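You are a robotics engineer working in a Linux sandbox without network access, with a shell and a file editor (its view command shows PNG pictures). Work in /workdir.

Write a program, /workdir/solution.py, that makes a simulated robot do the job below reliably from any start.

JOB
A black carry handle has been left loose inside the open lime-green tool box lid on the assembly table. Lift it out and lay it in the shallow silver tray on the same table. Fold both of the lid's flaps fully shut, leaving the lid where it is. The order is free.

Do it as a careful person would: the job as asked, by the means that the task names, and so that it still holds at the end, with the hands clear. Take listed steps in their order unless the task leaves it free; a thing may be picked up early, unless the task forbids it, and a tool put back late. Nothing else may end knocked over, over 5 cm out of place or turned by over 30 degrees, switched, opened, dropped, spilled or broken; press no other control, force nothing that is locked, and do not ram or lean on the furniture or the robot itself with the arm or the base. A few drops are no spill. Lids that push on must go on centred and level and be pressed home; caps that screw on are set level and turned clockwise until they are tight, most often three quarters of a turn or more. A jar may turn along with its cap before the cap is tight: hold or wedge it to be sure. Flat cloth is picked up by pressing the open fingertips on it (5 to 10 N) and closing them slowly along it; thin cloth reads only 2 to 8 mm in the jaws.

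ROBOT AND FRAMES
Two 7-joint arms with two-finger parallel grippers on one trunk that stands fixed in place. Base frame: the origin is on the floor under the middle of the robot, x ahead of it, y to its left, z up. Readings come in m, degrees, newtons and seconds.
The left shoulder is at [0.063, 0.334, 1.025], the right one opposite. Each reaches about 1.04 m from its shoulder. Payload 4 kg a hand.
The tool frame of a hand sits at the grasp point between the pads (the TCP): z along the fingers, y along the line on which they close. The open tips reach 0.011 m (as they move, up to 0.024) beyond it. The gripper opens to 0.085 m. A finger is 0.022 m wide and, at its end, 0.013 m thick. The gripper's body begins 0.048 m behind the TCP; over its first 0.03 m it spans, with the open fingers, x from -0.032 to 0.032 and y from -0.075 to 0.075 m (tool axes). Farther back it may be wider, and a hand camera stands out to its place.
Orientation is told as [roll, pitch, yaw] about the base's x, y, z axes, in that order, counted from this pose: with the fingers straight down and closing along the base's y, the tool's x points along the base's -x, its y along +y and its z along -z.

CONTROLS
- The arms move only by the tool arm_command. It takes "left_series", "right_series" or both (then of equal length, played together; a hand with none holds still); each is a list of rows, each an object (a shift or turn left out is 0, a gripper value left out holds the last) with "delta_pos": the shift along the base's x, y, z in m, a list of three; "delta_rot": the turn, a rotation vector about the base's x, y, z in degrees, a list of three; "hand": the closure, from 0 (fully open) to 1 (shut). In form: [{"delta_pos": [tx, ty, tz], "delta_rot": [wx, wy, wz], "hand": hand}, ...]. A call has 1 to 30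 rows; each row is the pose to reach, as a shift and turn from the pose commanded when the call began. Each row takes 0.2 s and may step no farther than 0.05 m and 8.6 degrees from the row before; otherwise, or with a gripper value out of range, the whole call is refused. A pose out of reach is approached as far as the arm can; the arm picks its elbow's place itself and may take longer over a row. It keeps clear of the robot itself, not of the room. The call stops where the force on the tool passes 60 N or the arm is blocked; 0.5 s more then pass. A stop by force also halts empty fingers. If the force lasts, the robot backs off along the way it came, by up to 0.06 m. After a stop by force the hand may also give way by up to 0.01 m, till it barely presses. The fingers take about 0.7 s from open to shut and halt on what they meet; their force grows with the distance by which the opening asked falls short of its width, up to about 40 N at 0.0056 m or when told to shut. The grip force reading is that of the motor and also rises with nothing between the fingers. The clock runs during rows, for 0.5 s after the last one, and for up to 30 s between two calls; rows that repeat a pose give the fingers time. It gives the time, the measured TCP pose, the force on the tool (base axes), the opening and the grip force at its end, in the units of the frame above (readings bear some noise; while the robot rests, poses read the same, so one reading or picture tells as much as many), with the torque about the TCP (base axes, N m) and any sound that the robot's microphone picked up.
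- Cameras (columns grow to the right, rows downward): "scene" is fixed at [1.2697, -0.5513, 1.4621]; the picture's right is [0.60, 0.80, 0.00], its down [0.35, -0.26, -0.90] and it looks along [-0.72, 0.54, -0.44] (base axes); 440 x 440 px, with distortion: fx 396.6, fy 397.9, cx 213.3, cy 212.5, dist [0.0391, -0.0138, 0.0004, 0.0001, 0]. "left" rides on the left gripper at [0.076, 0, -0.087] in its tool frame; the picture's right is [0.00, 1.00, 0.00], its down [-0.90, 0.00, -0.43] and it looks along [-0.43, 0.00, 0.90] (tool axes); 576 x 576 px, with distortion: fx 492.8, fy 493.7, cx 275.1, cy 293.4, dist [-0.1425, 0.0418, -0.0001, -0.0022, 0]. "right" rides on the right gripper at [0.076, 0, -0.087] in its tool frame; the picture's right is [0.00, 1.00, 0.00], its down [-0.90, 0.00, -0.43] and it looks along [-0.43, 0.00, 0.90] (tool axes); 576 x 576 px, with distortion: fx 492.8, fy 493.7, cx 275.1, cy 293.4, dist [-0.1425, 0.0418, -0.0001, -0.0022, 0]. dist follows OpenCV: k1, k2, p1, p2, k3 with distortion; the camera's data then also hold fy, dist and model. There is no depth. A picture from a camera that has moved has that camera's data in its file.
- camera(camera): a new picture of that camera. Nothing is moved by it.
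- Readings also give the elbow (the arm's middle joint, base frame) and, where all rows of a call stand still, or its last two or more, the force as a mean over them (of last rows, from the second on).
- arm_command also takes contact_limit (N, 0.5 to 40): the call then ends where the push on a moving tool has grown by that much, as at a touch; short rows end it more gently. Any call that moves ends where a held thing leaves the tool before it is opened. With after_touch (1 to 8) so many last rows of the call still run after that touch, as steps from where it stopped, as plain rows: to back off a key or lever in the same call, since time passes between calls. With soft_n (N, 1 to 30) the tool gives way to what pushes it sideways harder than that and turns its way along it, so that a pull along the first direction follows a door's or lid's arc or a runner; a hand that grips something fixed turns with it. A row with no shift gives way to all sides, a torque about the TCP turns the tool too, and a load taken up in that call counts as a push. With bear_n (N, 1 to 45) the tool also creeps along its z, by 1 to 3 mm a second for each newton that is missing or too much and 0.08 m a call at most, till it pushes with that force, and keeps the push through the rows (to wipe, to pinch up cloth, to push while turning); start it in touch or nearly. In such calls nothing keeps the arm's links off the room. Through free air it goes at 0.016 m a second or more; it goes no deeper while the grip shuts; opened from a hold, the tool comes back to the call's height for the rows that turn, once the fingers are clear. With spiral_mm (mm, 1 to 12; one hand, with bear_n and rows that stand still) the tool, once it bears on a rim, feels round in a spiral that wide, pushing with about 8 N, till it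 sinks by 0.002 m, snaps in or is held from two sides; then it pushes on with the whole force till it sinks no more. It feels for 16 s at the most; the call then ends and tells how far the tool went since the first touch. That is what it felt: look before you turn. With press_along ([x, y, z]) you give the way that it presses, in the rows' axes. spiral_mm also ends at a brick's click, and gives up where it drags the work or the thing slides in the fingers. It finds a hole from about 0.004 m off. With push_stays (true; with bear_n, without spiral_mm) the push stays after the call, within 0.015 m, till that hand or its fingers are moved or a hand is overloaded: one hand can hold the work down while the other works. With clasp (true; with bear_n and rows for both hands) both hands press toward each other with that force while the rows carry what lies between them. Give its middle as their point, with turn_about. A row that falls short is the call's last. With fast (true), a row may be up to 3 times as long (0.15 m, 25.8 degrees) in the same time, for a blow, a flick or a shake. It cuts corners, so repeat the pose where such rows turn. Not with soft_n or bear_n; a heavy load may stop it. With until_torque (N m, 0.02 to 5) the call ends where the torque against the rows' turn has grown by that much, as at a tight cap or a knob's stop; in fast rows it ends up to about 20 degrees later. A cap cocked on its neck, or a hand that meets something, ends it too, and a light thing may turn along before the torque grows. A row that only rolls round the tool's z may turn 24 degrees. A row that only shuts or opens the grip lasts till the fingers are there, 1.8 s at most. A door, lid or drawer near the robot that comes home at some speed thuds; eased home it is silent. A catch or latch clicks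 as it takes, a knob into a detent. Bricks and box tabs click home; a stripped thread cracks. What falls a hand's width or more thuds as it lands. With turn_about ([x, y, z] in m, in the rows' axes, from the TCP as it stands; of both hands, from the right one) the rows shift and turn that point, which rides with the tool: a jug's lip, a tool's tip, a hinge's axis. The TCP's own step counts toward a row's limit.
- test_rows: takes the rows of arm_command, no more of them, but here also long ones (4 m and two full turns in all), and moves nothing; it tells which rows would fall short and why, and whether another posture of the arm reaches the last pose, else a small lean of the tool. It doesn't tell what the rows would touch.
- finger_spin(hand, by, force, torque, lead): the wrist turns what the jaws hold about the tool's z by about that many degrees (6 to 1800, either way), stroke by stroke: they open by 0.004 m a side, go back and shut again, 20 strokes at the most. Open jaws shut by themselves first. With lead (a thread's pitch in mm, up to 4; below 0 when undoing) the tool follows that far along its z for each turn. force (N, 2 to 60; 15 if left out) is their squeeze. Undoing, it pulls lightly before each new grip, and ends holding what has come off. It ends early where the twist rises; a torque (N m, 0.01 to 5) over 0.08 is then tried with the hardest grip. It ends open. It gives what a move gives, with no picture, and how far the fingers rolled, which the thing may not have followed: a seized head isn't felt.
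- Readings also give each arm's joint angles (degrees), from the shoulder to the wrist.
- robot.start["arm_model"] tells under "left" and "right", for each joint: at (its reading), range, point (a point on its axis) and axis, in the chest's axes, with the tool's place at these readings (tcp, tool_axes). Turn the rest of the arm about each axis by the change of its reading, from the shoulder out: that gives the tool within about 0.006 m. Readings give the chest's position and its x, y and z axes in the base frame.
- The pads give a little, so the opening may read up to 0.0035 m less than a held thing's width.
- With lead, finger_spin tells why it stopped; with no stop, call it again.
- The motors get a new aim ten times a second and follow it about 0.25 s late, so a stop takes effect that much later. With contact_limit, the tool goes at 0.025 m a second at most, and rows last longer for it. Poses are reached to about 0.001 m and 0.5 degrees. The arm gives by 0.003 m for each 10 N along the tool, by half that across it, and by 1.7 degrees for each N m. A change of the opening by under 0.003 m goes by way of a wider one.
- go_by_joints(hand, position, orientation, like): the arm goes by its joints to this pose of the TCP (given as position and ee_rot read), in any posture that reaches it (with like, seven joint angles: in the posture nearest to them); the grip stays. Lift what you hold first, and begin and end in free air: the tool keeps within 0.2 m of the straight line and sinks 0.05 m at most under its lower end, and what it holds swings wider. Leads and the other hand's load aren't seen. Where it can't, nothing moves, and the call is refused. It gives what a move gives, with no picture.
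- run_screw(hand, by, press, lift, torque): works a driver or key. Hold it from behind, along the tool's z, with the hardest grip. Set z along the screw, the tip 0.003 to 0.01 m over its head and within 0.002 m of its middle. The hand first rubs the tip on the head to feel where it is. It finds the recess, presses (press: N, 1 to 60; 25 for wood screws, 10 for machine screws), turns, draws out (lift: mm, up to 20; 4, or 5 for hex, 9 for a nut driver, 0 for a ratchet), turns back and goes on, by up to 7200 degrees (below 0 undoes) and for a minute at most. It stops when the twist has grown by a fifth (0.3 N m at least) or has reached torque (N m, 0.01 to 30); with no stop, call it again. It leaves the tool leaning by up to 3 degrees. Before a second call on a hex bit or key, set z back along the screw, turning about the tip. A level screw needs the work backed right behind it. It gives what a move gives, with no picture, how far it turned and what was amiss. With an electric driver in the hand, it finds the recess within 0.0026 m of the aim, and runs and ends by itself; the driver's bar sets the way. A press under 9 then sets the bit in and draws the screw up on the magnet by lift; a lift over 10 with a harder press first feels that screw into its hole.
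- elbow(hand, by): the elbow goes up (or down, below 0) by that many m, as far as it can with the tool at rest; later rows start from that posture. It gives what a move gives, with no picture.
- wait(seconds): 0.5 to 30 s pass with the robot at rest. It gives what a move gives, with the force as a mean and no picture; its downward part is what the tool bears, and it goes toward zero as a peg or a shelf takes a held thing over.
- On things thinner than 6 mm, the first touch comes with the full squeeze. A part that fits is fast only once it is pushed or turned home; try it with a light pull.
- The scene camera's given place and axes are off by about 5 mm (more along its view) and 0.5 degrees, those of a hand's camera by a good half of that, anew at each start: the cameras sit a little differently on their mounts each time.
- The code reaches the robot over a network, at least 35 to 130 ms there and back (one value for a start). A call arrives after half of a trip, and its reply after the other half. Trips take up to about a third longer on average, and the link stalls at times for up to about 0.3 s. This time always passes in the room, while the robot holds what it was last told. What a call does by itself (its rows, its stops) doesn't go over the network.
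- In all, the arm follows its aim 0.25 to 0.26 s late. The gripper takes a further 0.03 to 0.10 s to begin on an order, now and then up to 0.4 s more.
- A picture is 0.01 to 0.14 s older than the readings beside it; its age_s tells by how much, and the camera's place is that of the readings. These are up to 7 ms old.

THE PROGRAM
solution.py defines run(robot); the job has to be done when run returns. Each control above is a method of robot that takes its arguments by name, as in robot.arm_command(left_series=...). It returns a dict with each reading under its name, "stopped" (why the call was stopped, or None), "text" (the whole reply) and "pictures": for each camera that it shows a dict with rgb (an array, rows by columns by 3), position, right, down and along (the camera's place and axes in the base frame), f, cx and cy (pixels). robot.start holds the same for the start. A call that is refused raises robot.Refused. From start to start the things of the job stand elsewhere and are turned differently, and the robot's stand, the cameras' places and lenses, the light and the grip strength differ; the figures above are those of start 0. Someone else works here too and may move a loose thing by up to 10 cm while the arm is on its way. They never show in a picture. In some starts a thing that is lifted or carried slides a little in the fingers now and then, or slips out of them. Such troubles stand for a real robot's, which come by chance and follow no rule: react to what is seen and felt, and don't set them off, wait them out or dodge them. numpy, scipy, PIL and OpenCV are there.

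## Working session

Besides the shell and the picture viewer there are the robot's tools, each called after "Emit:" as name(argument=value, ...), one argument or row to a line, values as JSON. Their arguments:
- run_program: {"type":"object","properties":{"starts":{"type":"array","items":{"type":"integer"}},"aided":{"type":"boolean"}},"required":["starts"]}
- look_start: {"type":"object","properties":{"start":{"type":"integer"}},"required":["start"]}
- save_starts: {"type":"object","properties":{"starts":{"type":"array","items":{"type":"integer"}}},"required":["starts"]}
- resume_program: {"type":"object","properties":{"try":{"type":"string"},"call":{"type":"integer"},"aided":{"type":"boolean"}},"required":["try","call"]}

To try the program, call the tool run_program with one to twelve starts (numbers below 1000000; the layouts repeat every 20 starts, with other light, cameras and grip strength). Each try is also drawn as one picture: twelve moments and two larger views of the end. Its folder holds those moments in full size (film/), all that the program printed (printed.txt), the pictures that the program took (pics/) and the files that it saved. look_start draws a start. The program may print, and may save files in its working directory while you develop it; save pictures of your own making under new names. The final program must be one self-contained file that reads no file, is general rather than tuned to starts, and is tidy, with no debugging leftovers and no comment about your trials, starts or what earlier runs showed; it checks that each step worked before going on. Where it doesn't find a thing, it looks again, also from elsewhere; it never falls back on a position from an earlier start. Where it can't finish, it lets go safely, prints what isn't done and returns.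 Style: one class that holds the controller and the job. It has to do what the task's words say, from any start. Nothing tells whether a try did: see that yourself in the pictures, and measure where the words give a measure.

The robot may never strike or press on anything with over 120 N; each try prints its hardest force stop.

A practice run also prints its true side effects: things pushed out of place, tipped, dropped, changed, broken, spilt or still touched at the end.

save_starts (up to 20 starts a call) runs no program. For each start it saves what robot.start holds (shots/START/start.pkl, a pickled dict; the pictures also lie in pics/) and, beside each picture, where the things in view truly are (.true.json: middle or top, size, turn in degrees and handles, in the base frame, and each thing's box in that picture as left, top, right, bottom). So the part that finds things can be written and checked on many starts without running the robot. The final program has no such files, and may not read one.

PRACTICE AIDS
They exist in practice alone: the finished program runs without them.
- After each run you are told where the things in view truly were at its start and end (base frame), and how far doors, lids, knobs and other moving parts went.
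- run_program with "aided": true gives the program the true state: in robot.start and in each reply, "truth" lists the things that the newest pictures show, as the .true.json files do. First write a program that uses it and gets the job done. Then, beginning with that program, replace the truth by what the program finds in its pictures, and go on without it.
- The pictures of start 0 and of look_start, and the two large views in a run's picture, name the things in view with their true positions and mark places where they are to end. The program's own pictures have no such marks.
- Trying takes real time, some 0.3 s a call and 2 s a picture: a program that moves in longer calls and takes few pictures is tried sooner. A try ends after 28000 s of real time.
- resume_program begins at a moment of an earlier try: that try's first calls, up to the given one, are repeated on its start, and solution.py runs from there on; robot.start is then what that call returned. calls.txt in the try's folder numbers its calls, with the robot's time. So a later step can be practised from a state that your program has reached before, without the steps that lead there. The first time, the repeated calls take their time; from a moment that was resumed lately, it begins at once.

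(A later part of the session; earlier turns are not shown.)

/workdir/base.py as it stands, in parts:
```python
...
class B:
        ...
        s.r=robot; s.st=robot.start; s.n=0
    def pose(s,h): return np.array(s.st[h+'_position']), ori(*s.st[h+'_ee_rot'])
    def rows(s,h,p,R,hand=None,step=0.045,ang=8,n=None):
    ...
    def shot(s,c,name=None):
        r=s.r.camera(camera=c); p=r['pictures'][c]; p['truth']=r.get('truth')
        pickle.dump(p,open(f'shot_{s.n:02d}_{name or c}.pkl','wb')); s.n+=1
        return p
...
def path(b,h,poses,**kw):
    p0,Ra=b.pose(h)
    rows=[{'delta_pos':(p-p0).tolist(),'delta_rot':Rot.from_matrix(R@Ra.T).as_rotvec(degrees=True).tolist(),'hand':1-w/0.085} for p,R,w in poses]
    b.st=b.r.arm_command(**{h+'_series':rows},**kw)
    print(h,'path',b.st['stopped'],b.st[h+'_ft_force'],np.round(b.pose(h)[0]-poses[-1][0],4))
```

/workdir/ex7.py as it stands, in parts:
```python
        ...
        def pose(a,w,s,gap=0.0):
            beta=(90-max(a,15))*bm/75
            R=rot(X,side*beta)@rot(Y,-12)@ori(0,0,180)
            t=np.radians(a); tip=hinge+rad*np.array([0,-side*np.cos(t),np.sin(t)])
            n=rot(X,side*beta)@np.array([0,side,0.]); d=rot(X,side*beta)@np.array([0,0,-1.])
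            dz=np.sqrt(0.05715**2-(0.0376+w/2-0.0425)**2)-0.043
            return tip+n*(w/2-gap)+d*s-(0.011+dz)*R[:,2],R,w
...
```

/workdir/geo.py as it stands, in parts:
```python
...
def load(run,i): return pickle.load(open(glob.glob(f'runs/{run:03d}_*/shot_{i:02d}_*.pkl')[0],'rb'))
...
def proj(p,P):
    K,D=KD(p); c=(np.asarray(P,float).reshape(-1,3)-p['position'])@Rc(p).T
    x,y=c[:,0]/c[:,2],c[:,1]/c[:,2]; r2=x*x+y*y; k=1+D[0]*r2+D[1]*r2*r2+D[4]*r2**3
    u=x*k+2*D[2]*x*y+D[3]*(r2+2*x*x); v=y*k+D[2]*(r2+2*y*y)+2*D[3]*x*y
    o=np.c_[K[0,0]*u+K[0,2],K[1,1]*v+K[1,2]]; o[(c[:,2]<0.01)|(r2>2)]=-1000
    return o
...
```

View /workdir/v/a.png

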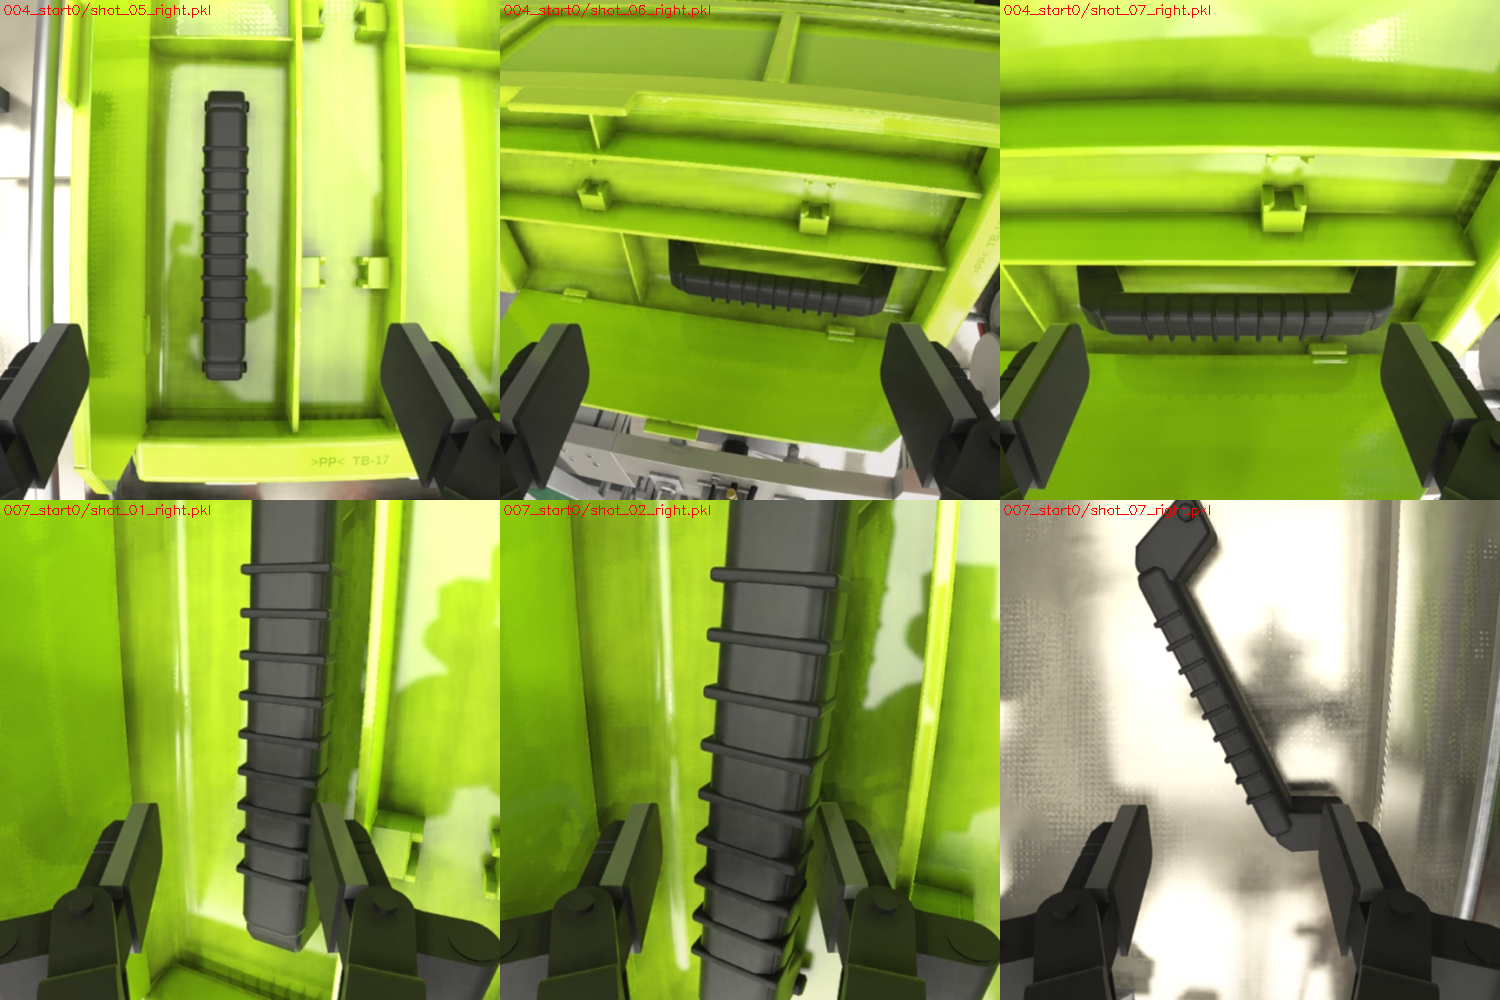

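```bash
cd /workdir && cat > /tmp/a.py <<'E'
import sys; sys.path.insert(0,'/workdir')
from geo import *
p=load(7,7)
def orth(p,c,yaw,z,res=0.0002,L=0.11,W=0.04):
    a=np.radians(yaw); u=np.array([np.cos(a),np.sin(a),0]); v=np.array([-np.sin(a),np.cos(a),0])
    U,V=np.meshgrid(np.arange(-L,L,res),np.arange(W,-W,-res))
    P=np.array([c[0],c[1],z])+U[...,None]*u+V[...,None]*v
    uv=proj(p,P.reshape(-1,3)).astype(np.float32).reshape(*U.shape,2)
    im=cv2.remap(p['rgb'],uv[...,0],uv[...,1],cv2.INTER_CUBIC)
    im=(255*(im/255.)**0.6).astype(np.uint8)
    for k in np.arange(-L,L,0.01): cv2.line(im,(int((k+L)/res),0),(int((k+L)/res),im.shape[0]),(255,0,0) if abs(k)<1e-6 else (0,120,255),1)
    for k in np.arange(-W,W,0.01): cv2.line(im,(0,int((k+W)/res)),(im.shape[1],int((k+W)/res)),(255,0,0) if abs(k)<1e-6 else (0,120,255),1)
    return im[:,:,::-1]
a=orth(p,[0.584,-0.02],26,0.874)
q=load(4,5)
b=orth(q,[0.64,-0.205],0,0.985,W=0.03)
q=load(4,7)
cv2.imwrite('v/a.png',np.vstack([a,b]))
E
python3 /tmp/a.py
```

```text
(no output)
```

View /workdir/v/a.png

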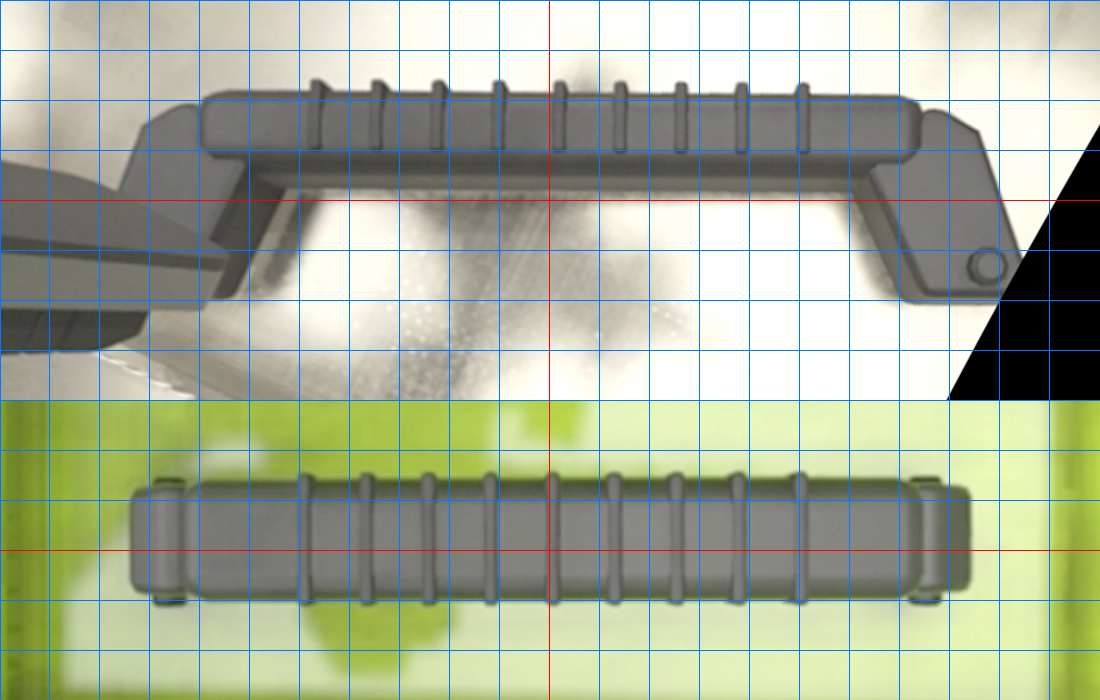

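```bash
mkdir -p /workdir/dev && cd /workdir/dev && cat > core.py <<'E'
"""Lays the carry handle from the tool box lid into the tray and folds the lid's flaps shut."""
import itertools

import cv2
import numpy as np
from scipy.spatial.transform import Rotation

X, Y, Z = np.eye(3)
FINGERS_DOWN = np.diag([-1.0, 1.0, -1.0])
CAMERA_OUTWARD = np.diag([1.0, -1.0, -1.0])
FULL_OPEN = 0.085
FOCAL, IMAGE_SIZE = 480.0, 640

def frame(position=(0, 0, 0), axes=np.eye(3)):
    position, axes = np.asarray(position, float), np.asarray(axes, float)
    result = np.zeros(np.broadcast_shapes(position.shape[:-1], axes.shape[:-2]) + (4, 4))
    result[..., :3, :3], result[..., :3, 3], result[..., 3, 3] = axes, position, 1
    return result

def turn(axis, degrees):
    vector = np.asarray(axis, float) * np.radians(degrees)[..., None]
    return Rotation.from_rotvec(vector.reshape(-1, 3)).as_matrix().reshape(vector.shape + (3,))

def placed(pose, points):
    return np.asarray(points, float) @ pose[..., :3, :3].swapaxes(-1, -2) + pose[..., None, :3, 3]

def corners(box):
    return np.array(list(itertools.product(box[0:2], box[2:4], box[4:6])), float)

def unit(v):
    return v / np.maximum(np.linalg.norm(v, axis=-1, keepdims=True), 1e-9)

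def view_of(shot):
    lens = np.array([[shot['f'], 0, shot['cx']], [0, shot.get('fy', shot['f']), shot['cy']], [0, 0, 1]])
    ideal = np.array([[FOCAL, 0, IMAGE_SIZE / 2], [0, FOCAL, IMAGE_SIZE / 2], [0, 0, 1]])
    u, v = cv2.initUndistortRectifyMap(lens, np.array(shot.get('dist', np.zeros(5)), float), None, ideal, (IMAGE_SIZE,) * 2, cv2.CV_32FC1)
    rgb = cv2.remap(shot['rgb'], u, v, cv2.INTER_LINEAR, borderMode=cv2.BORDER_REPLICATE).astype(np.float32)
    rows, columns = shot['rgb'].shape[:2]
    return dict(rgb=rgb, camera=frame(shot['position'], np.transpose([shot['right'], shot['down'], shot['along']])),
                free=((u > 1) & (u < columns - 2) & (v > 1) & (v < rows - 2)).astype(np.float32),
                dark=-np.log(rgb.max(axis=2) + 15),
                lime=(rgb[..., 1] - rgb[..., 2]) / (rgb[..., 1] + 40))

def project(view, points):
    local = (np.asarray(points) - view['camera'][:3, 3]) @ view['camera'][:3, :3]
    return FOCAL * local[..., :2] / np.maximum(local[..., 2:], 0.01) + IMAGE_SIZE / 2

def sample(image, pixels):
    pixels = np.asarray(pixels, np.float32)
    return cv2.remap(image, pixels[..., 0], pixels[..., 1], cv2.INTER_LINEAR)

def silhouette(view, parts):
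    mask = np.zeros((IMAGE_SIZE,) * 2, np.uint8)
    for part in parts:
        cv2.fillConvexPoly(mask, cv2.convexHull(np.int32(project(view, part) * 16)), 1, shift=4)
    return mask.astype(np.float32)

def outline(view, parts, spacing=5):
    """Points on the outline of convex parts, as (first vertex, second vertex, share) and outward normals."""
    vertices = np.vstack(parts); flat = project(view, vertices)
    first, second, share, start = [], [], [], 0
    for part in parts:
        hull = start + cv2.convexHull(np.float32(flat[start:start + len(part)]), returnPoints=False)[:, 0]
        start += len(part)
        for a, b in zip(hull, np.roll(hull, -1)):
            count = min(int(np.linalg.norm(flat[b] - flat[a]) / spacing + 0.5), 150)
            first += [a] * count; second += [b] * count
            share += [(k + 0.5) / count for k in range(count)]
    first, second, share = np.array(first, int), np.array(second, int), np.array(share)[:, None]
    normals = unit(flat[second] - flat[first]) @ np.array([[0, -1], [1, 0]])
    pixels = project(view, vertices[first] * (1 - share) + vertices[second] * share)
    keep = sample(silhouette(view, parts), (pixels + 2.5 * normals)[None])[0] < 0.5
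    keep &= sample(view['free'], pixels[:, None] + normals[:, None] * np.array([-3, 0, 3])[:, None]).min(axis=1) > 0.5
    return first[keep], second[keep], share[keep], normals[keep]

def fit(views, feature, shape, guess, spread, reaches, contrast):
    guess, spread = np.array(guess, float), np.array(spread, float)
    values = guess.copy()
    for reach in reaches:
        parts = shape(values); vertices = np.vstack(parts)
        moved = [np.vstack(shape(values + step)) for step in np.diag(spread * 1e-3)]
        slopes, misses, weights, dbg = [], [], [], []
        for view in views:
            first, second, share, normals = outline(view, parts)
            pixels, *nudged = (project(view, v[first] * (1 - share) + v[second] * share) for v in [vertices] + moved)
            offsets = np.arange(-reach - 2, reach + 3)
            profile = sample(view[feature], pixels[:, None] + normals[:, None] * offsets[:, None])
            drop = profile[:, :-2] - profile[:, 2:]
            best = 1 + np.argmax((drop * np.exp(-0.5 * (offsets[1:-1] / reach) ** 2))[:, 1:-1], axis=1)
            before, peak, after = (drop[np.arange(len(best)), best + k] for k in (-1, 0, 1))
            miss = offsets[best + 1] + np.clip(0.5 * (after - before) / np.maximum(2 * peak - before - after, 1e-6), -1, 1)
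            slopes.append(np.transpose([((n - pixels) * normals).sum(axis=1) * 1e3 for n in nudged]))
            misses.append(miss); weights.append(np.clip(peak / contrast - 0.5, 0, 1)); dbg.append((pixels,normals,miss,weights[-1]))
        slope, miss, strength = np.vstack(slopes), np.concatenate(misses), np.concatenate(weights)
        step = np.zeros(len(values))
        for _ in range(4):
            weight = strength / (1 + ((miss - slope @ step) / (0.25 * reach)) ** 2) / (2 + reach)
            step = np.linalg.solve(slope.T * weight @ slope + np.eye(len(values)), slope.T @ (weight * miss) + (guess - values) / spread)
        values += step * spread
    return values, float(np.mean((strength > 0.3) & (np.abs(miss) < 2))), dbg

def show(view, dbg, parts=None, scale=1):
    im = np.uint8(view['rgb'][..., ::-1]).copy()
    if scale!=1: im=cv2.resize(im,None,fx=scale,fy=scale,interpolation=cv2.INTER_CUBIC)
    for p,n,m,w in zip(*dbg):
        q=(p+.5)*scale-.5
        cv2.circle(im,tuple(np.int32(q*16)),16,(255,0,255) if w>.3 and abs(m)<2 else (0,0,255) if w>.3 else (255,100,0),-1,cv2.LINE_AA,4)
    return im
E
cat > t1.py <<'E'
from core import *
import pickle,sys
sys.path.insert(0,'..')
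def mountinfo(s,h):
    st=pickle.load(open(f'../shots/{s}/start.pkl','rb')); v=view_of(st['pictures'][h])
    T=frame(st[h+'_position'],Rotation.from_euler('xyz',st[h+'_ee_rot'],degrees=True).as_matrix()@FINGERS_DOWN)
    return st,v,T
pad=[corners([-0.011,0.011,s*0.0425,s*0.0426,-0.012,0.011]) for s in (-1,1)]
out=[];ims=[]
for s in range(20):
  for h in ('left','right'):
    st,v,T=mountinfo(s,h)
    M=np.linalg.inv(T)@v['camera']
    C=v['camera']
    shape=lambda x:[placed(C@frame(x[:3],turn(x[3:],1.))@np.linalg.inv(C)@T,p) for p in pad]
    x,q,d=fit([v],'dark',shape,np.zeros(6),[.003]*3+[.3]*3,(24,16,10,6,4,3),0.3)
    p=st['pictures'][h]
    if s<6: print(s,h,M[:3,3].round(4),M[:3,2].round(3),round(p['f']),round(p['cx']),round(p['cy']),np.round(p['dist'][:2],2),(x[:3]*1000).round(1),x[3:].round(2),round(q,2))
    out.append(np.r_[x,q]); ims.append(show(v,d[0])[380:640])
out=np.array(out); g=out[:,6]>0.3; print(g.sum(),(out[g].mean(0)*[1e3,1e3,1e3,1,1,1,1]).round(2),(out[g].std(0)*[1e3,1e3,1e3,1,1,1,1]).round(2))
cv2.imwrite('../v/a.png',np.vstack([np.hstack(ims[i:i+2]) for i in range(0,8,2)]))
E
python3 t1.py
```

```text
0 left [ 0.0767 -0.0006 -0.0872] [-0.429 -0.     0.903] 493 275 293 [-0.14  0.04] [ 0.4 -2.2  0.8] [ 0.04 -0.03 -0.03] 0.44
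0 right [ 0.0754  0.0005 -0.0868] [-0.428 -0.001  0.904] 493 275 293 [-0.14  0.04] [-0.8 -1.2 -2.9] [-0.   -0.02  0.03] 0.5
1 left [ 0.0772  0.0001 -0.0869] [-0.43  -0.     0.903] 493 275 293 [-0.14  0.04] [-2.1 -3.3  0.3] [ 0.05 -0.07  0.02] 0.41
1 right [ 0.076  -0.0002 -0.0869] [-0.43  -0.     0.903] 493 275 293 [-0.14  0.04] [ 0.9 -1.8  0.5] [ 0.03 -0.   -0.02] 0.41
2 left [ 0.0768 -0.0008 -0.0873] [-0.43  -0.001  0.903] 493 275 293 [-0.14  0.04] [-0.6 -4.7 -7.5] [0.04 0.04 0.07] 0.41
2 right [ 0.0756  0.0003 -0.0871] [-0.43  -0.     0.903] 493 275 293 [-0.14  0.04] [ 0.3 -2.1  1.6] [ 0.03 -0.03 -0.04] 0.42
3 left [ 0.0772  0.0003 -0.0871] [-0.431 -0.     0.902] 493 275 293 [-0.14  0.04] [ 1.8 -1.7  4.3] [0.05 0.07 0.03] 0.52
3 right [ 0.0761 -0.0006 -0.0869] [-0.431 -0.001  0.902] 493 275 293 [-0.14  0.04] [-0.5 -0.5 -3. ] [-0.02 -0.    0.01] 0.32
4 left [ 0.076   0.0009 -0.0871] [-0.431 -0.002  0.902] 493 275 293 [-0.14  0.04] [ 0.8 -3.  -4.2] [0.03 0.01 0.03] 0.4
4 right [ 0.077  -0.0001 -0.0868] [-0.43  -0.001  0.903] 493 275 293 [-0.14  0.04] [0.5 0.9 4.5] [ 0.02 -0.   -0.01] 0.22
5 left [ 0.0759  0.0009 -0.0872] [-0.431 -0.     0.902] 493 275 293 [-0.14  0.04] [ 2.5 -3.9 -4.3] [0.03 0.1  0.07] 0.4
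5 right [ 0.0769 -0.0003 -0.0867] [-0.432 -0.     0.902] 493 275 293 [-0.14  0.04] [-0.6 -1.1 -1.9] [ 0.01 -0.03 -0.05] 0.47
38 [-0.27 -1.75 -0.87  0.02 -0.    0.02  0.42] [1.64 1.63 3.42 0.03 0.06 0.05 0.04]
```

View /workdir/v/a.png

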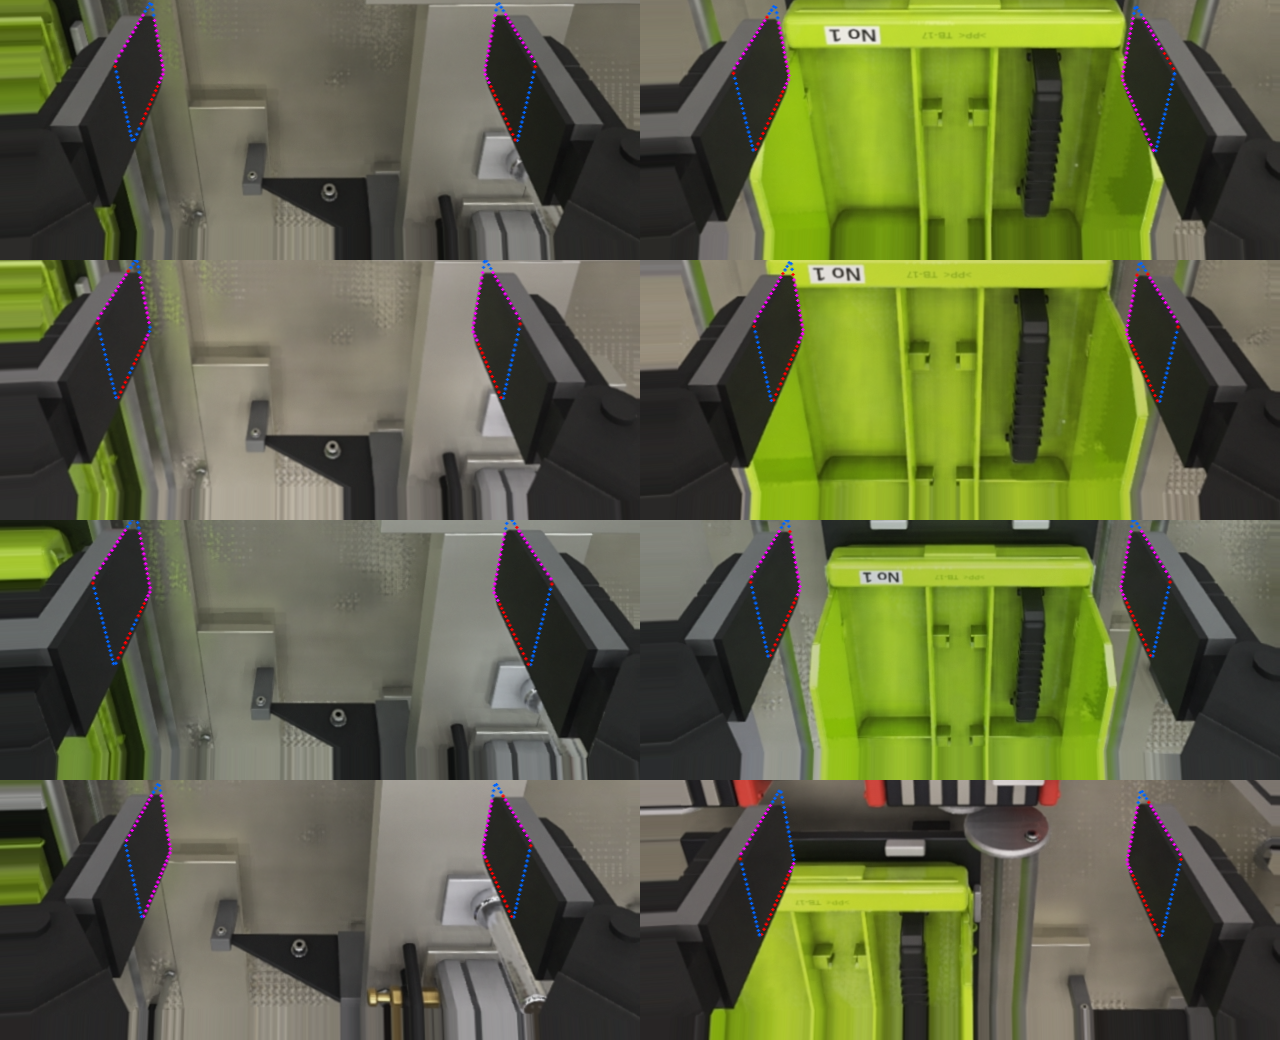

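```bash
cd /workdir/dev && cat > t1.py <<'E'
from core import *
import pickle,sys
from scipy.optimize import least_squares
def mountinfo(s,h):
    st=pickle.load(open(f'../shots/{s}/start.pkl','rb')); v=view_of(st['pictures'][h])
    T=frame(st[h+'_position'],Rotation.from_euler('xyz',st[h+'_ee_rot'],degrees=True).as_matrix()@FINGERS_DOWN)
    return st,v,T
ims=[]
for s,h in ((0,'left'),(2,'left'),(1,'right')):
    st,v,T=mountinfo(s,h)
    im=np.uint8(255*(v['rgb'][...,::-1]/255)**0.6)
    for x0 in (40,460):
        c=cv2.resize(im[370:590,x0:x0+140],None,fx=2.6,fy=2.6,interpolation=cv2.INTER_CUBIC)
        for sg in (-1,1):
            for q in project(v,placed(T,corners([-0.011,0.011,sg*0.0425,sg*0.049,-0.0265,0.011]))):
                cv2.circle(c,tuple(np.int32((q-[x0,370]+.5)*2.6)),2,(0,0,255),-1)
        ims.append(c)
cv2.imwrite('../v/a.png',np.hstack(ims[:4]))
E
python3 t1.py
```

```text
(no output)
```

View /workdir/v/a.png

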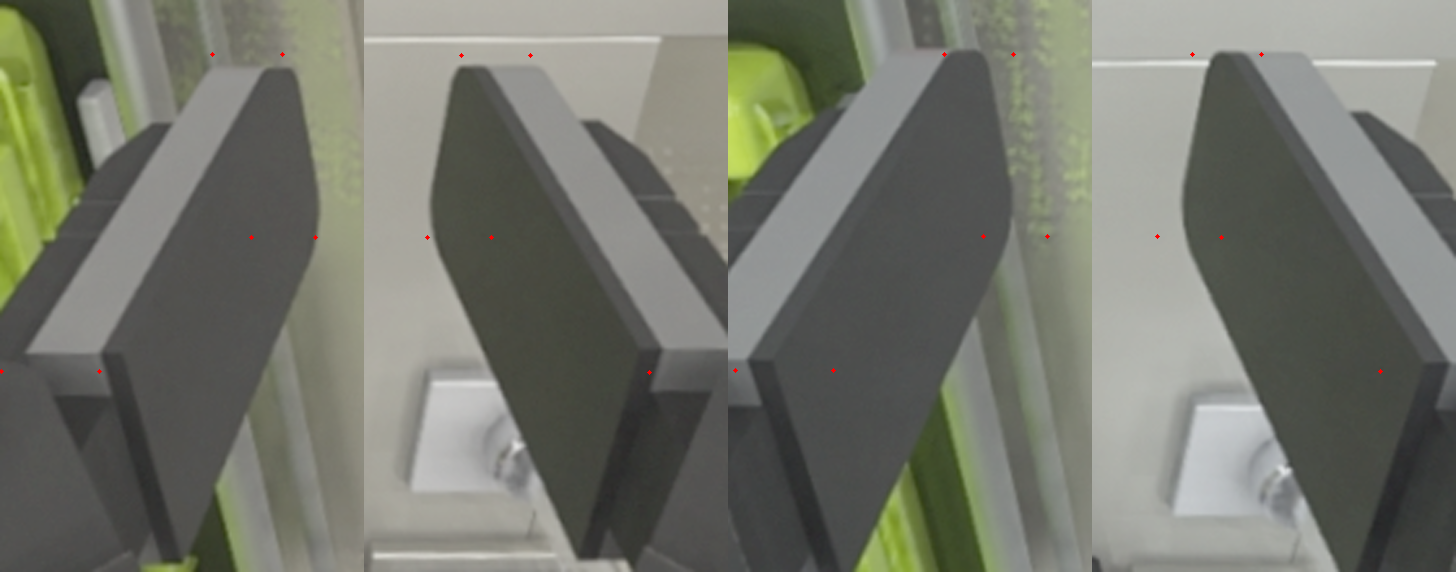

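```bash
cd /workdir/dev && cat > t1.py <<'E'
from core import *
import pickle,sys
def mountinfo(s,h):
    st=pickle.load(open(f'../shots/{s}/start.pkl','rb')); v=view_of(st['pictures'][h])
    T=frame(st[h+'_position'],Rotation.from_euler('xyz',st[h+'_ee_rot'],degrees=True).as_matrix()@FINGERS_DOWN)
    return st,v,T
D=[mountinfo(s,h) for s in range(20) for h in ('left','right')]
def pads(hw=0.011,tip=0.011,r=0.005,th=0.0065,y0=0.0425):
    prof=[(hw,-0.0265),(hw,tip-r),(hw-0.13*r,tip-0.5*r),(hw-0.5*r,tip-0.13*r),(hw-r,tip)]
    return [np.array([(sx*x,s*y,z) for x,z in prof for sx in (-1,1) for y in (y0,y0+th)]) for s in (-1,1)]
def go(pad,draw=False):
  out=[];ims=[];rms=[]
  for st,v,T in D:
    v=dict(v); f=np.zeros_like(v['free']); f[:560,105:535]=1; v['free']=f
    C=v['camera']
    shape=lambda x:[placed(C@frame(x[:3],turn(x[3:],1.))@np.linalg.inv(C)@T,p) for p in pad]
    x,q,d=fit([v],'dark',shape,np.zeros(6),[.004]*3+[.3]*3,(24,16,10,6,4,3),0.3)
    out.append(np.r_[x,q]); ims.append(show(v,d[0])[370:570,60:580]); m=d[0][2][d[0][3]>.3]; rms.append(np.mean(np.minimum(np.abs(m),2)))
  out=np.array(out); g=out[:,6]>0.5; print(g.sum(),(out[g].mean(0)*[1e3,1e3,1e3,1,1,1,1]).round(2),(out[g].std(0)*[1e3,1e3,1e3,1,1,1,1]).round(2),np.median(rms).round(3))
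  if draw:
    print(out[:,6].round(2)); o=np.argsort(out[:,6]); cv2.imwrite('../v/a.png',np.vstack([np.hstack([ims[j] for j in o[i:i+3]]) for i in (0,3,20)]))
go(pads(),True)
for k in (dict(r=.004),dict(r=.006),dict(hw=.0105),dict(hw=.0115),dict(tip=.0105),dict(tip=.0115),dict(th=.0075),dict(y0=.043)): print(k,end=' '); go(pads(**k))
E
python3 t1.py
```

```text
40 [-0.29 -0.39 -0.43 -0.01 -0.02  0.    0.8 ] [1.76 1.72 3.66 0.02 0.05 0.11 0.07] 0.21
[0.85 0.88 0.81 0.88 0.79 0.79 0.82 0.78 0.8  0.66 0.81 0.82 0.76 0.78
 0.89 0.8  0.84 0.77 0.77 0.86 0.75 0.77 0.62 0.78 0.8  0.98 0.9  0.79
 0.85 0.78 0.69 0.84 0.92 0.82 0.81 0.84 0.65 0.74 0.82 0.82]
{'r': 0.004} 40 [-0.27 -0.28 -0.46 -0.   -0.01 -0.01  0.78] [1.82 1.8  3.56 0.02 0.05 0.1  0.07] 0.332
{'r': 0.006} 40 [-0.3  -0.5  -0.24  0.   -0.01  0.    0.81] [1.77 1.71 3.66 0.02 0.05 0.1  0.07] 0.278
{'hw': 0.0105} 40 [-0.31 -0.09 -0.06  0.01 -0.01  0.    0.79] [1.77 1.7  3.67 0.02 0.05 0.09 0.06] 0.331
{'hw': 0.0115} 40 [-0.29 -0.8  -0.66  0.   -0.02 -0.01  0.75] [1.78 1.74 3.66 0.02 0.05 0.1  0.06] 0.323
{'tip': 0.0105} 40 [-0.3  -0.59  0.02 -0.   -0.02  0.    0.8 ] [1.76 1.72 3.66 0.02 0.05 0.11 0.07] 0.208
{'tip': 0.0115} 40 [-0.3  -0.19 -0.84 -0.01 -0.01 -0.    0.8 ] [1.77 1.75 3.61 0.02 0.05 0.11 0.07] 0.205
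{'th': 0.0075} 40 [-0.29 -0.39 -0.43 -0.01 -0.02 -0.    0.81] [1.76 1.72 3.66 0.02 0.05 0.11 0.07] 0.212
{'y0': 0.043} 40 [-0.3   0.01  1.07  0.   -0.01  0.    0.8 ] [1.78 1.74 3.7  0.02 0.05 0.1  0.07] 0.178
```

View /workdir/v/a.png

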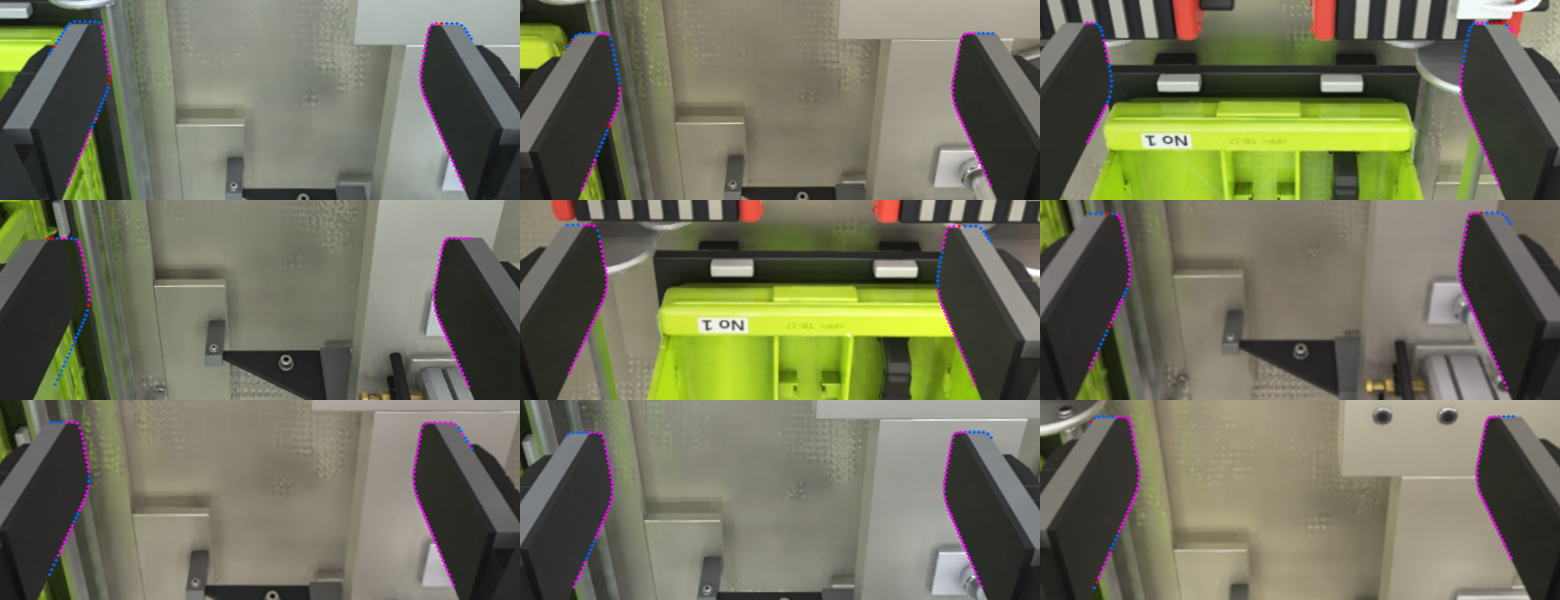

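```bash
cd /workdir/dev && cat > old.py <<'E'
from core import *
import pickle,glob,functools,json
prof=[(0.011,-0.0265),(0.011,0.006),(0.0103,0.0085),(0.0085,0.0103),(0.006,0.011)]
PADS=[np.array([(sx*x,s*y,z) for x,z in prof for sx in (-1,1) for y in (0.0427,0.0495)]) for s in (-1,1)]
@functools.cache
def cal(s,h):
    st=pickle.load(open(f'../shots/{s}/start.pkl','rb')); v=view_of(st['pictures'][h])
    T=frame(st[h+'_position'],Rotation.from_euler('xyz',st[h+'_ee_rot'],degrees=True).as_matrix()@FINGERS_DOWN)
    f=np.zeros_like(v['free']); f[:560,105:535]=1; v['free']=f; C=v['camera']
    x,q,d=fit([v],'dark',lambda x:[placed(C@frame(x[:3],turn(x[3:],1.))@np.linalg.inv(C)@T,p) for p in PADS],np.zeros(6),[.004]*3+[.3]*3,(24,16,10,6,4,3),0.3)
    return np.linalg.inv(frame(x[:3],turn(x[3:],1.))), np.linalg.inv(T)@C
def V(run,i,s=None):
    f=glob.glob(f'../runs/{run:03d}_start{"*" if s is None else s}/shot_{i:02d}_*.pkl')[0]; s=int(f.split('start')[1].split('/')[0]); h=f[:-4].split('_')[-1]
    p=pickle.load(open(f,'rb')); v=view_of(p); D,M=cal(s,h)
    v['tool']=v['camera']@np.linalg.inv(M); v['camera']=v['camera']@D; v['truth']={t['name']:t for t in p['truth'] or []}
    fing=[placed(v['tool'],corners([-.015,.015,sg*.04,sg*.06,-.04,.014])) for sg in (-1,1)]+[placed(v['tool'],corners([-.02,.02,sg*.035,sg*.08,-.07,-.02])) for sg in (-1,1)]
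    v['free']*=1-silhouette(v,fing)
    return v
E
cat > t2.py <<'E'
from old import *
ims=[]
for run,i in ((4,0),(4,2),(4,3),(5,4),(5,6),(7,12)):
    v=V(run,i); L=frame([0.702,-0.2795,0])
    im=np.uint8(v['rgb'][...,::-1]).copy()
    parts=[corners([-.209,.209,-.125,.125,.945,.989])]
    for s,a in ((1,91),(-1,88)):
        F=frame([0,s*.124,.986],turn(X,90+s*(90-a))*1)
        parts+=[placed(F,corners([-.18,.18,0,.09,-.002,.002])),placed(F,corners([-.02,.02,0,.1,-.002,.002]))]
    for p in parts:
        q=project(v,placed(L,p))
        for a,b in itertools.combinations(range(8),2):
            if bin(a^b).count('1')==1: cv2.line(im,tuple(np.int32(q[a]*16)),tuple(np.int32(q[b]*16)),(255,0,255),1,cv2.LINE_AA,4)
    ims.append(im[20:620,30:630])
cv2.imwrite('../v/a.png',np.vstack([np.hstack(ims[:3]),np.hstack(ims[3:])]))
E
python3 t2.py
```

```text
(no output)
```

View /workdir/v/a.png

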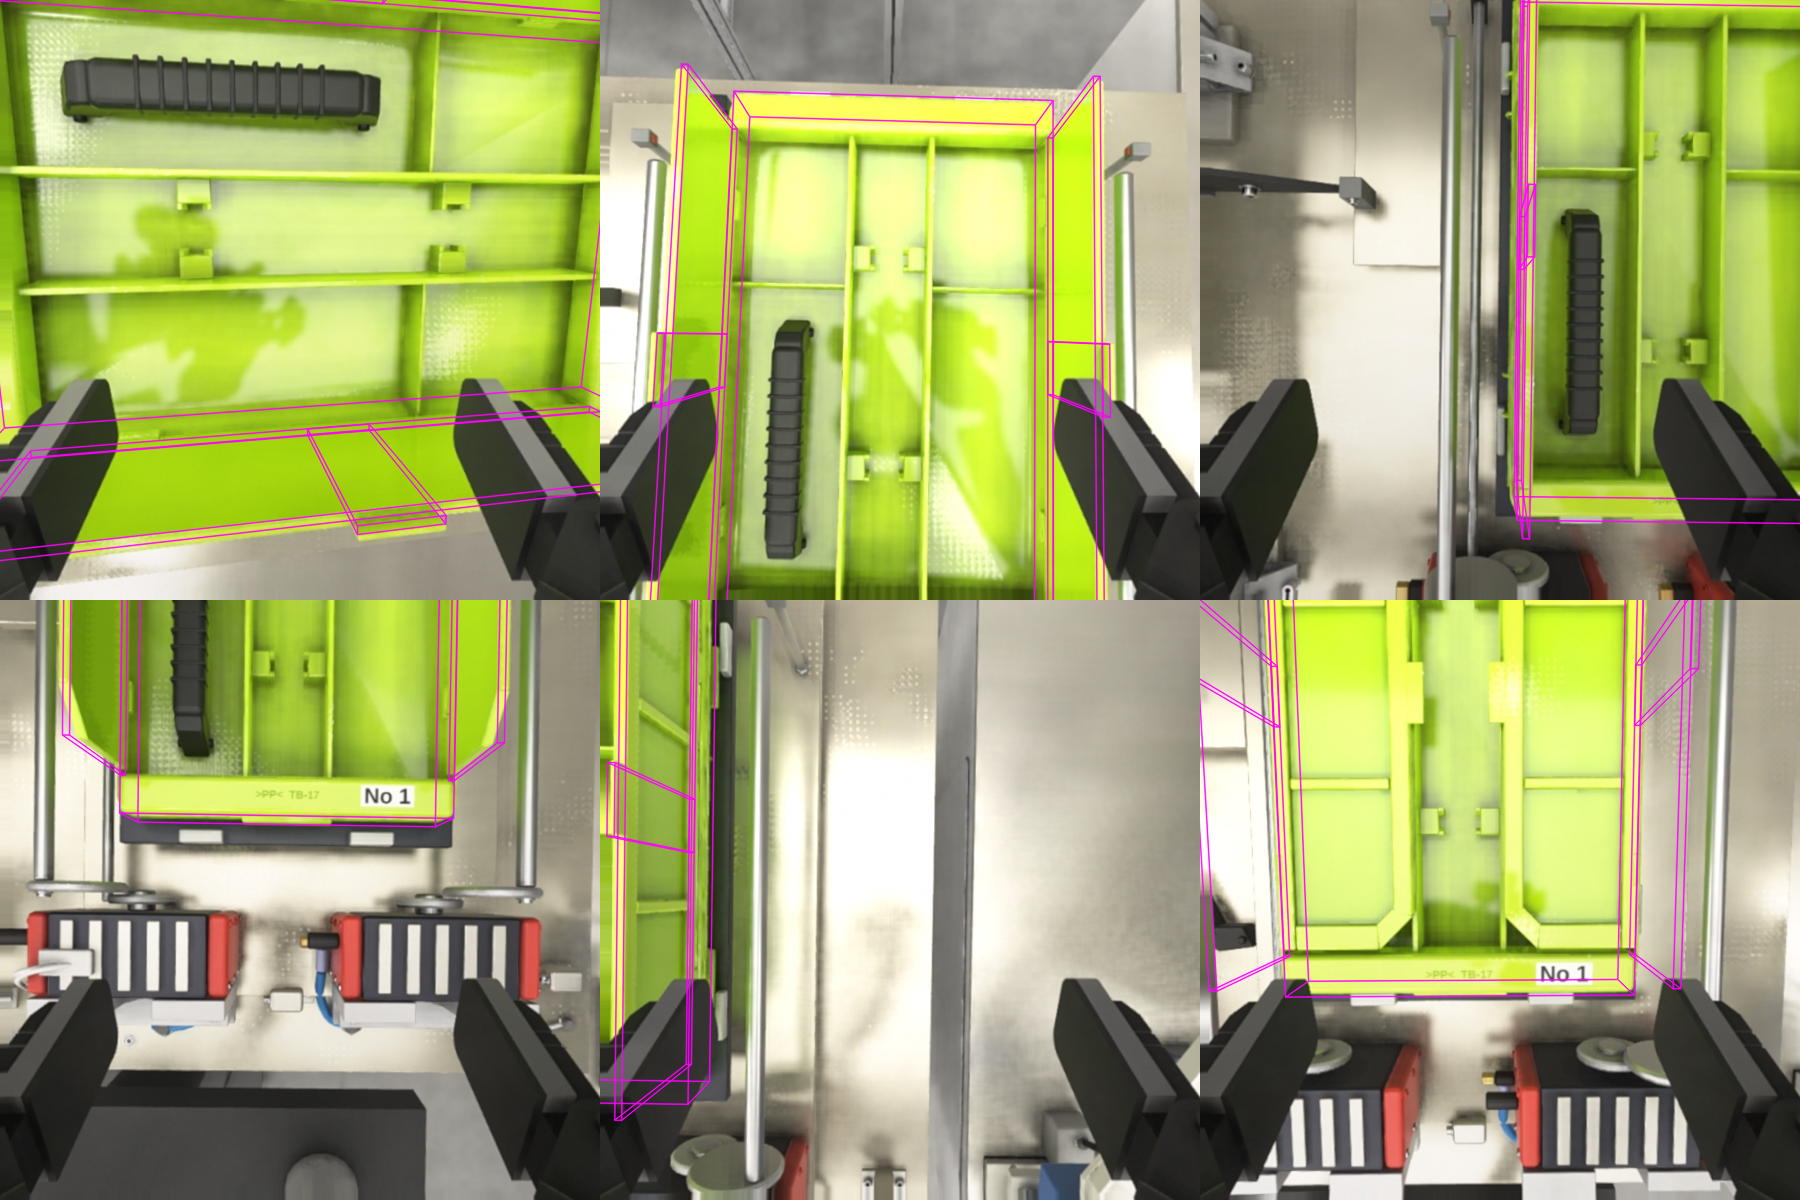

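```bash
cd /workdir/dev && cat > t3.py <<'E'
from old import *
def lidparts(x,P):
    hl,hw,z0,fi,fo,fl,fx,ch,tl,ti,to,hw2=P
    L=frame([x[0],x[1],0],turn(Z,x[2]))
    parts=[corners([-hl,hl,-hw,hw,z0,.988]),corners([-.18,.18,-hw2,hw2,.98,.988])]
    for s,a in ((1,x[3]),(-1,x[4])):
        F=frame([0,s*.124,.986],turn(X,-s*a))@np.diag([1,-s,1,1.])
        plate=np.array([(u,r,t) for u,r in ((-fx,0),(fx,0),(fx,fl),(-fx+ch,fl),(-fx,fl-ch)) for t in (fi,fo)])
        parts+=[placed(F,plate),placed(F,corners([-.02,.02,.08,tl,ti,to]))]
    return [placed(L,p) for p in parts]
P=np.array([.209,.125,.945,-.002,.005,.09,.18,.02,.1,.003,.006,.127])
def tp(v):
    T=v['truth']; l,r=T['left flap of lid number one'],T['right flap of lid number one']
    return np.array([l['pivot'][0],(l['pivot'][1]+r['pivot'][1])/2,0,l['now'],r['now']])
if __name__=='__main__':
  vs=[V(4,i) for i in (1,2,3,4)]+[V(5,i) for i in (4,5,6,7)]+[V(3,i) for i in (5,6,7)]
  x0=tp(vs[0]); print(x0)
  r,q,d=fit(vs,'lime',lambda z:lidparts(z[:5],z[5:]),np.r_[x0,P],[.001,.001,.1,.3,.3]+[.003]*12,(8,6,4,3,3),0.12)
  print(r.round(4),q); P=r[5:]
  ims=[show(v,k)[20:620,30:630] for v,k in zip(vs,d)]
  for s in range(1,7):
    v=V(10,1,s); x0=tp(v); x,q,d=fit([v],'lime',lambda z:lidparts(z,P),x0+[.01,.005,1,0,0],[.03,.03,3,5,5],(24,16,10,6,4,3),0.12)
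    print(s,((x-x0)*[1e3,1e3,1,1,1]).round(1),round(q,2)); ims.append(show(v,d[0])[20:620,30:630])
  cv2.imwrite('../v/a.png',np.vstack([np.hstack([ims[1],ims[4],ims[8]]),np.hstack(ims[-3:])]))
E
python3 t3.py
```

```text
[ 0.702 -0.28   0.    91.    88.   ]
[ 7.02400e-01 -2.79500e-01  1.10200e-01  9.10780e+01  8.78468e+01
  2.07700e-01  1.27100e-01  9.50600e-01 -6.00000e-03  5.60000e-03
  8.73000e-02  1.73600e-01  2.10000e-02  9.92000e-02  1.50000e-03
  5.10000e-03  1.33700e-01] 0.7939890710382513
1 [-0.3 -0.8 -0.1  0.2 -0.5] 0.84
2 [-1.6  3.3 -0.   0.   1.4] 0.83
3 [-1.7  0.2  0.2 -1.1  1.2] 0.79
4 [-2.3 -3.1 -0.2  0.1 -1.6] 0.78
5 [-2.  -0.8 -0.1  0.  -0. ] 0.77
6 [-2.7 -0.3 -0.1 -0.3  0.2] 0.72
```

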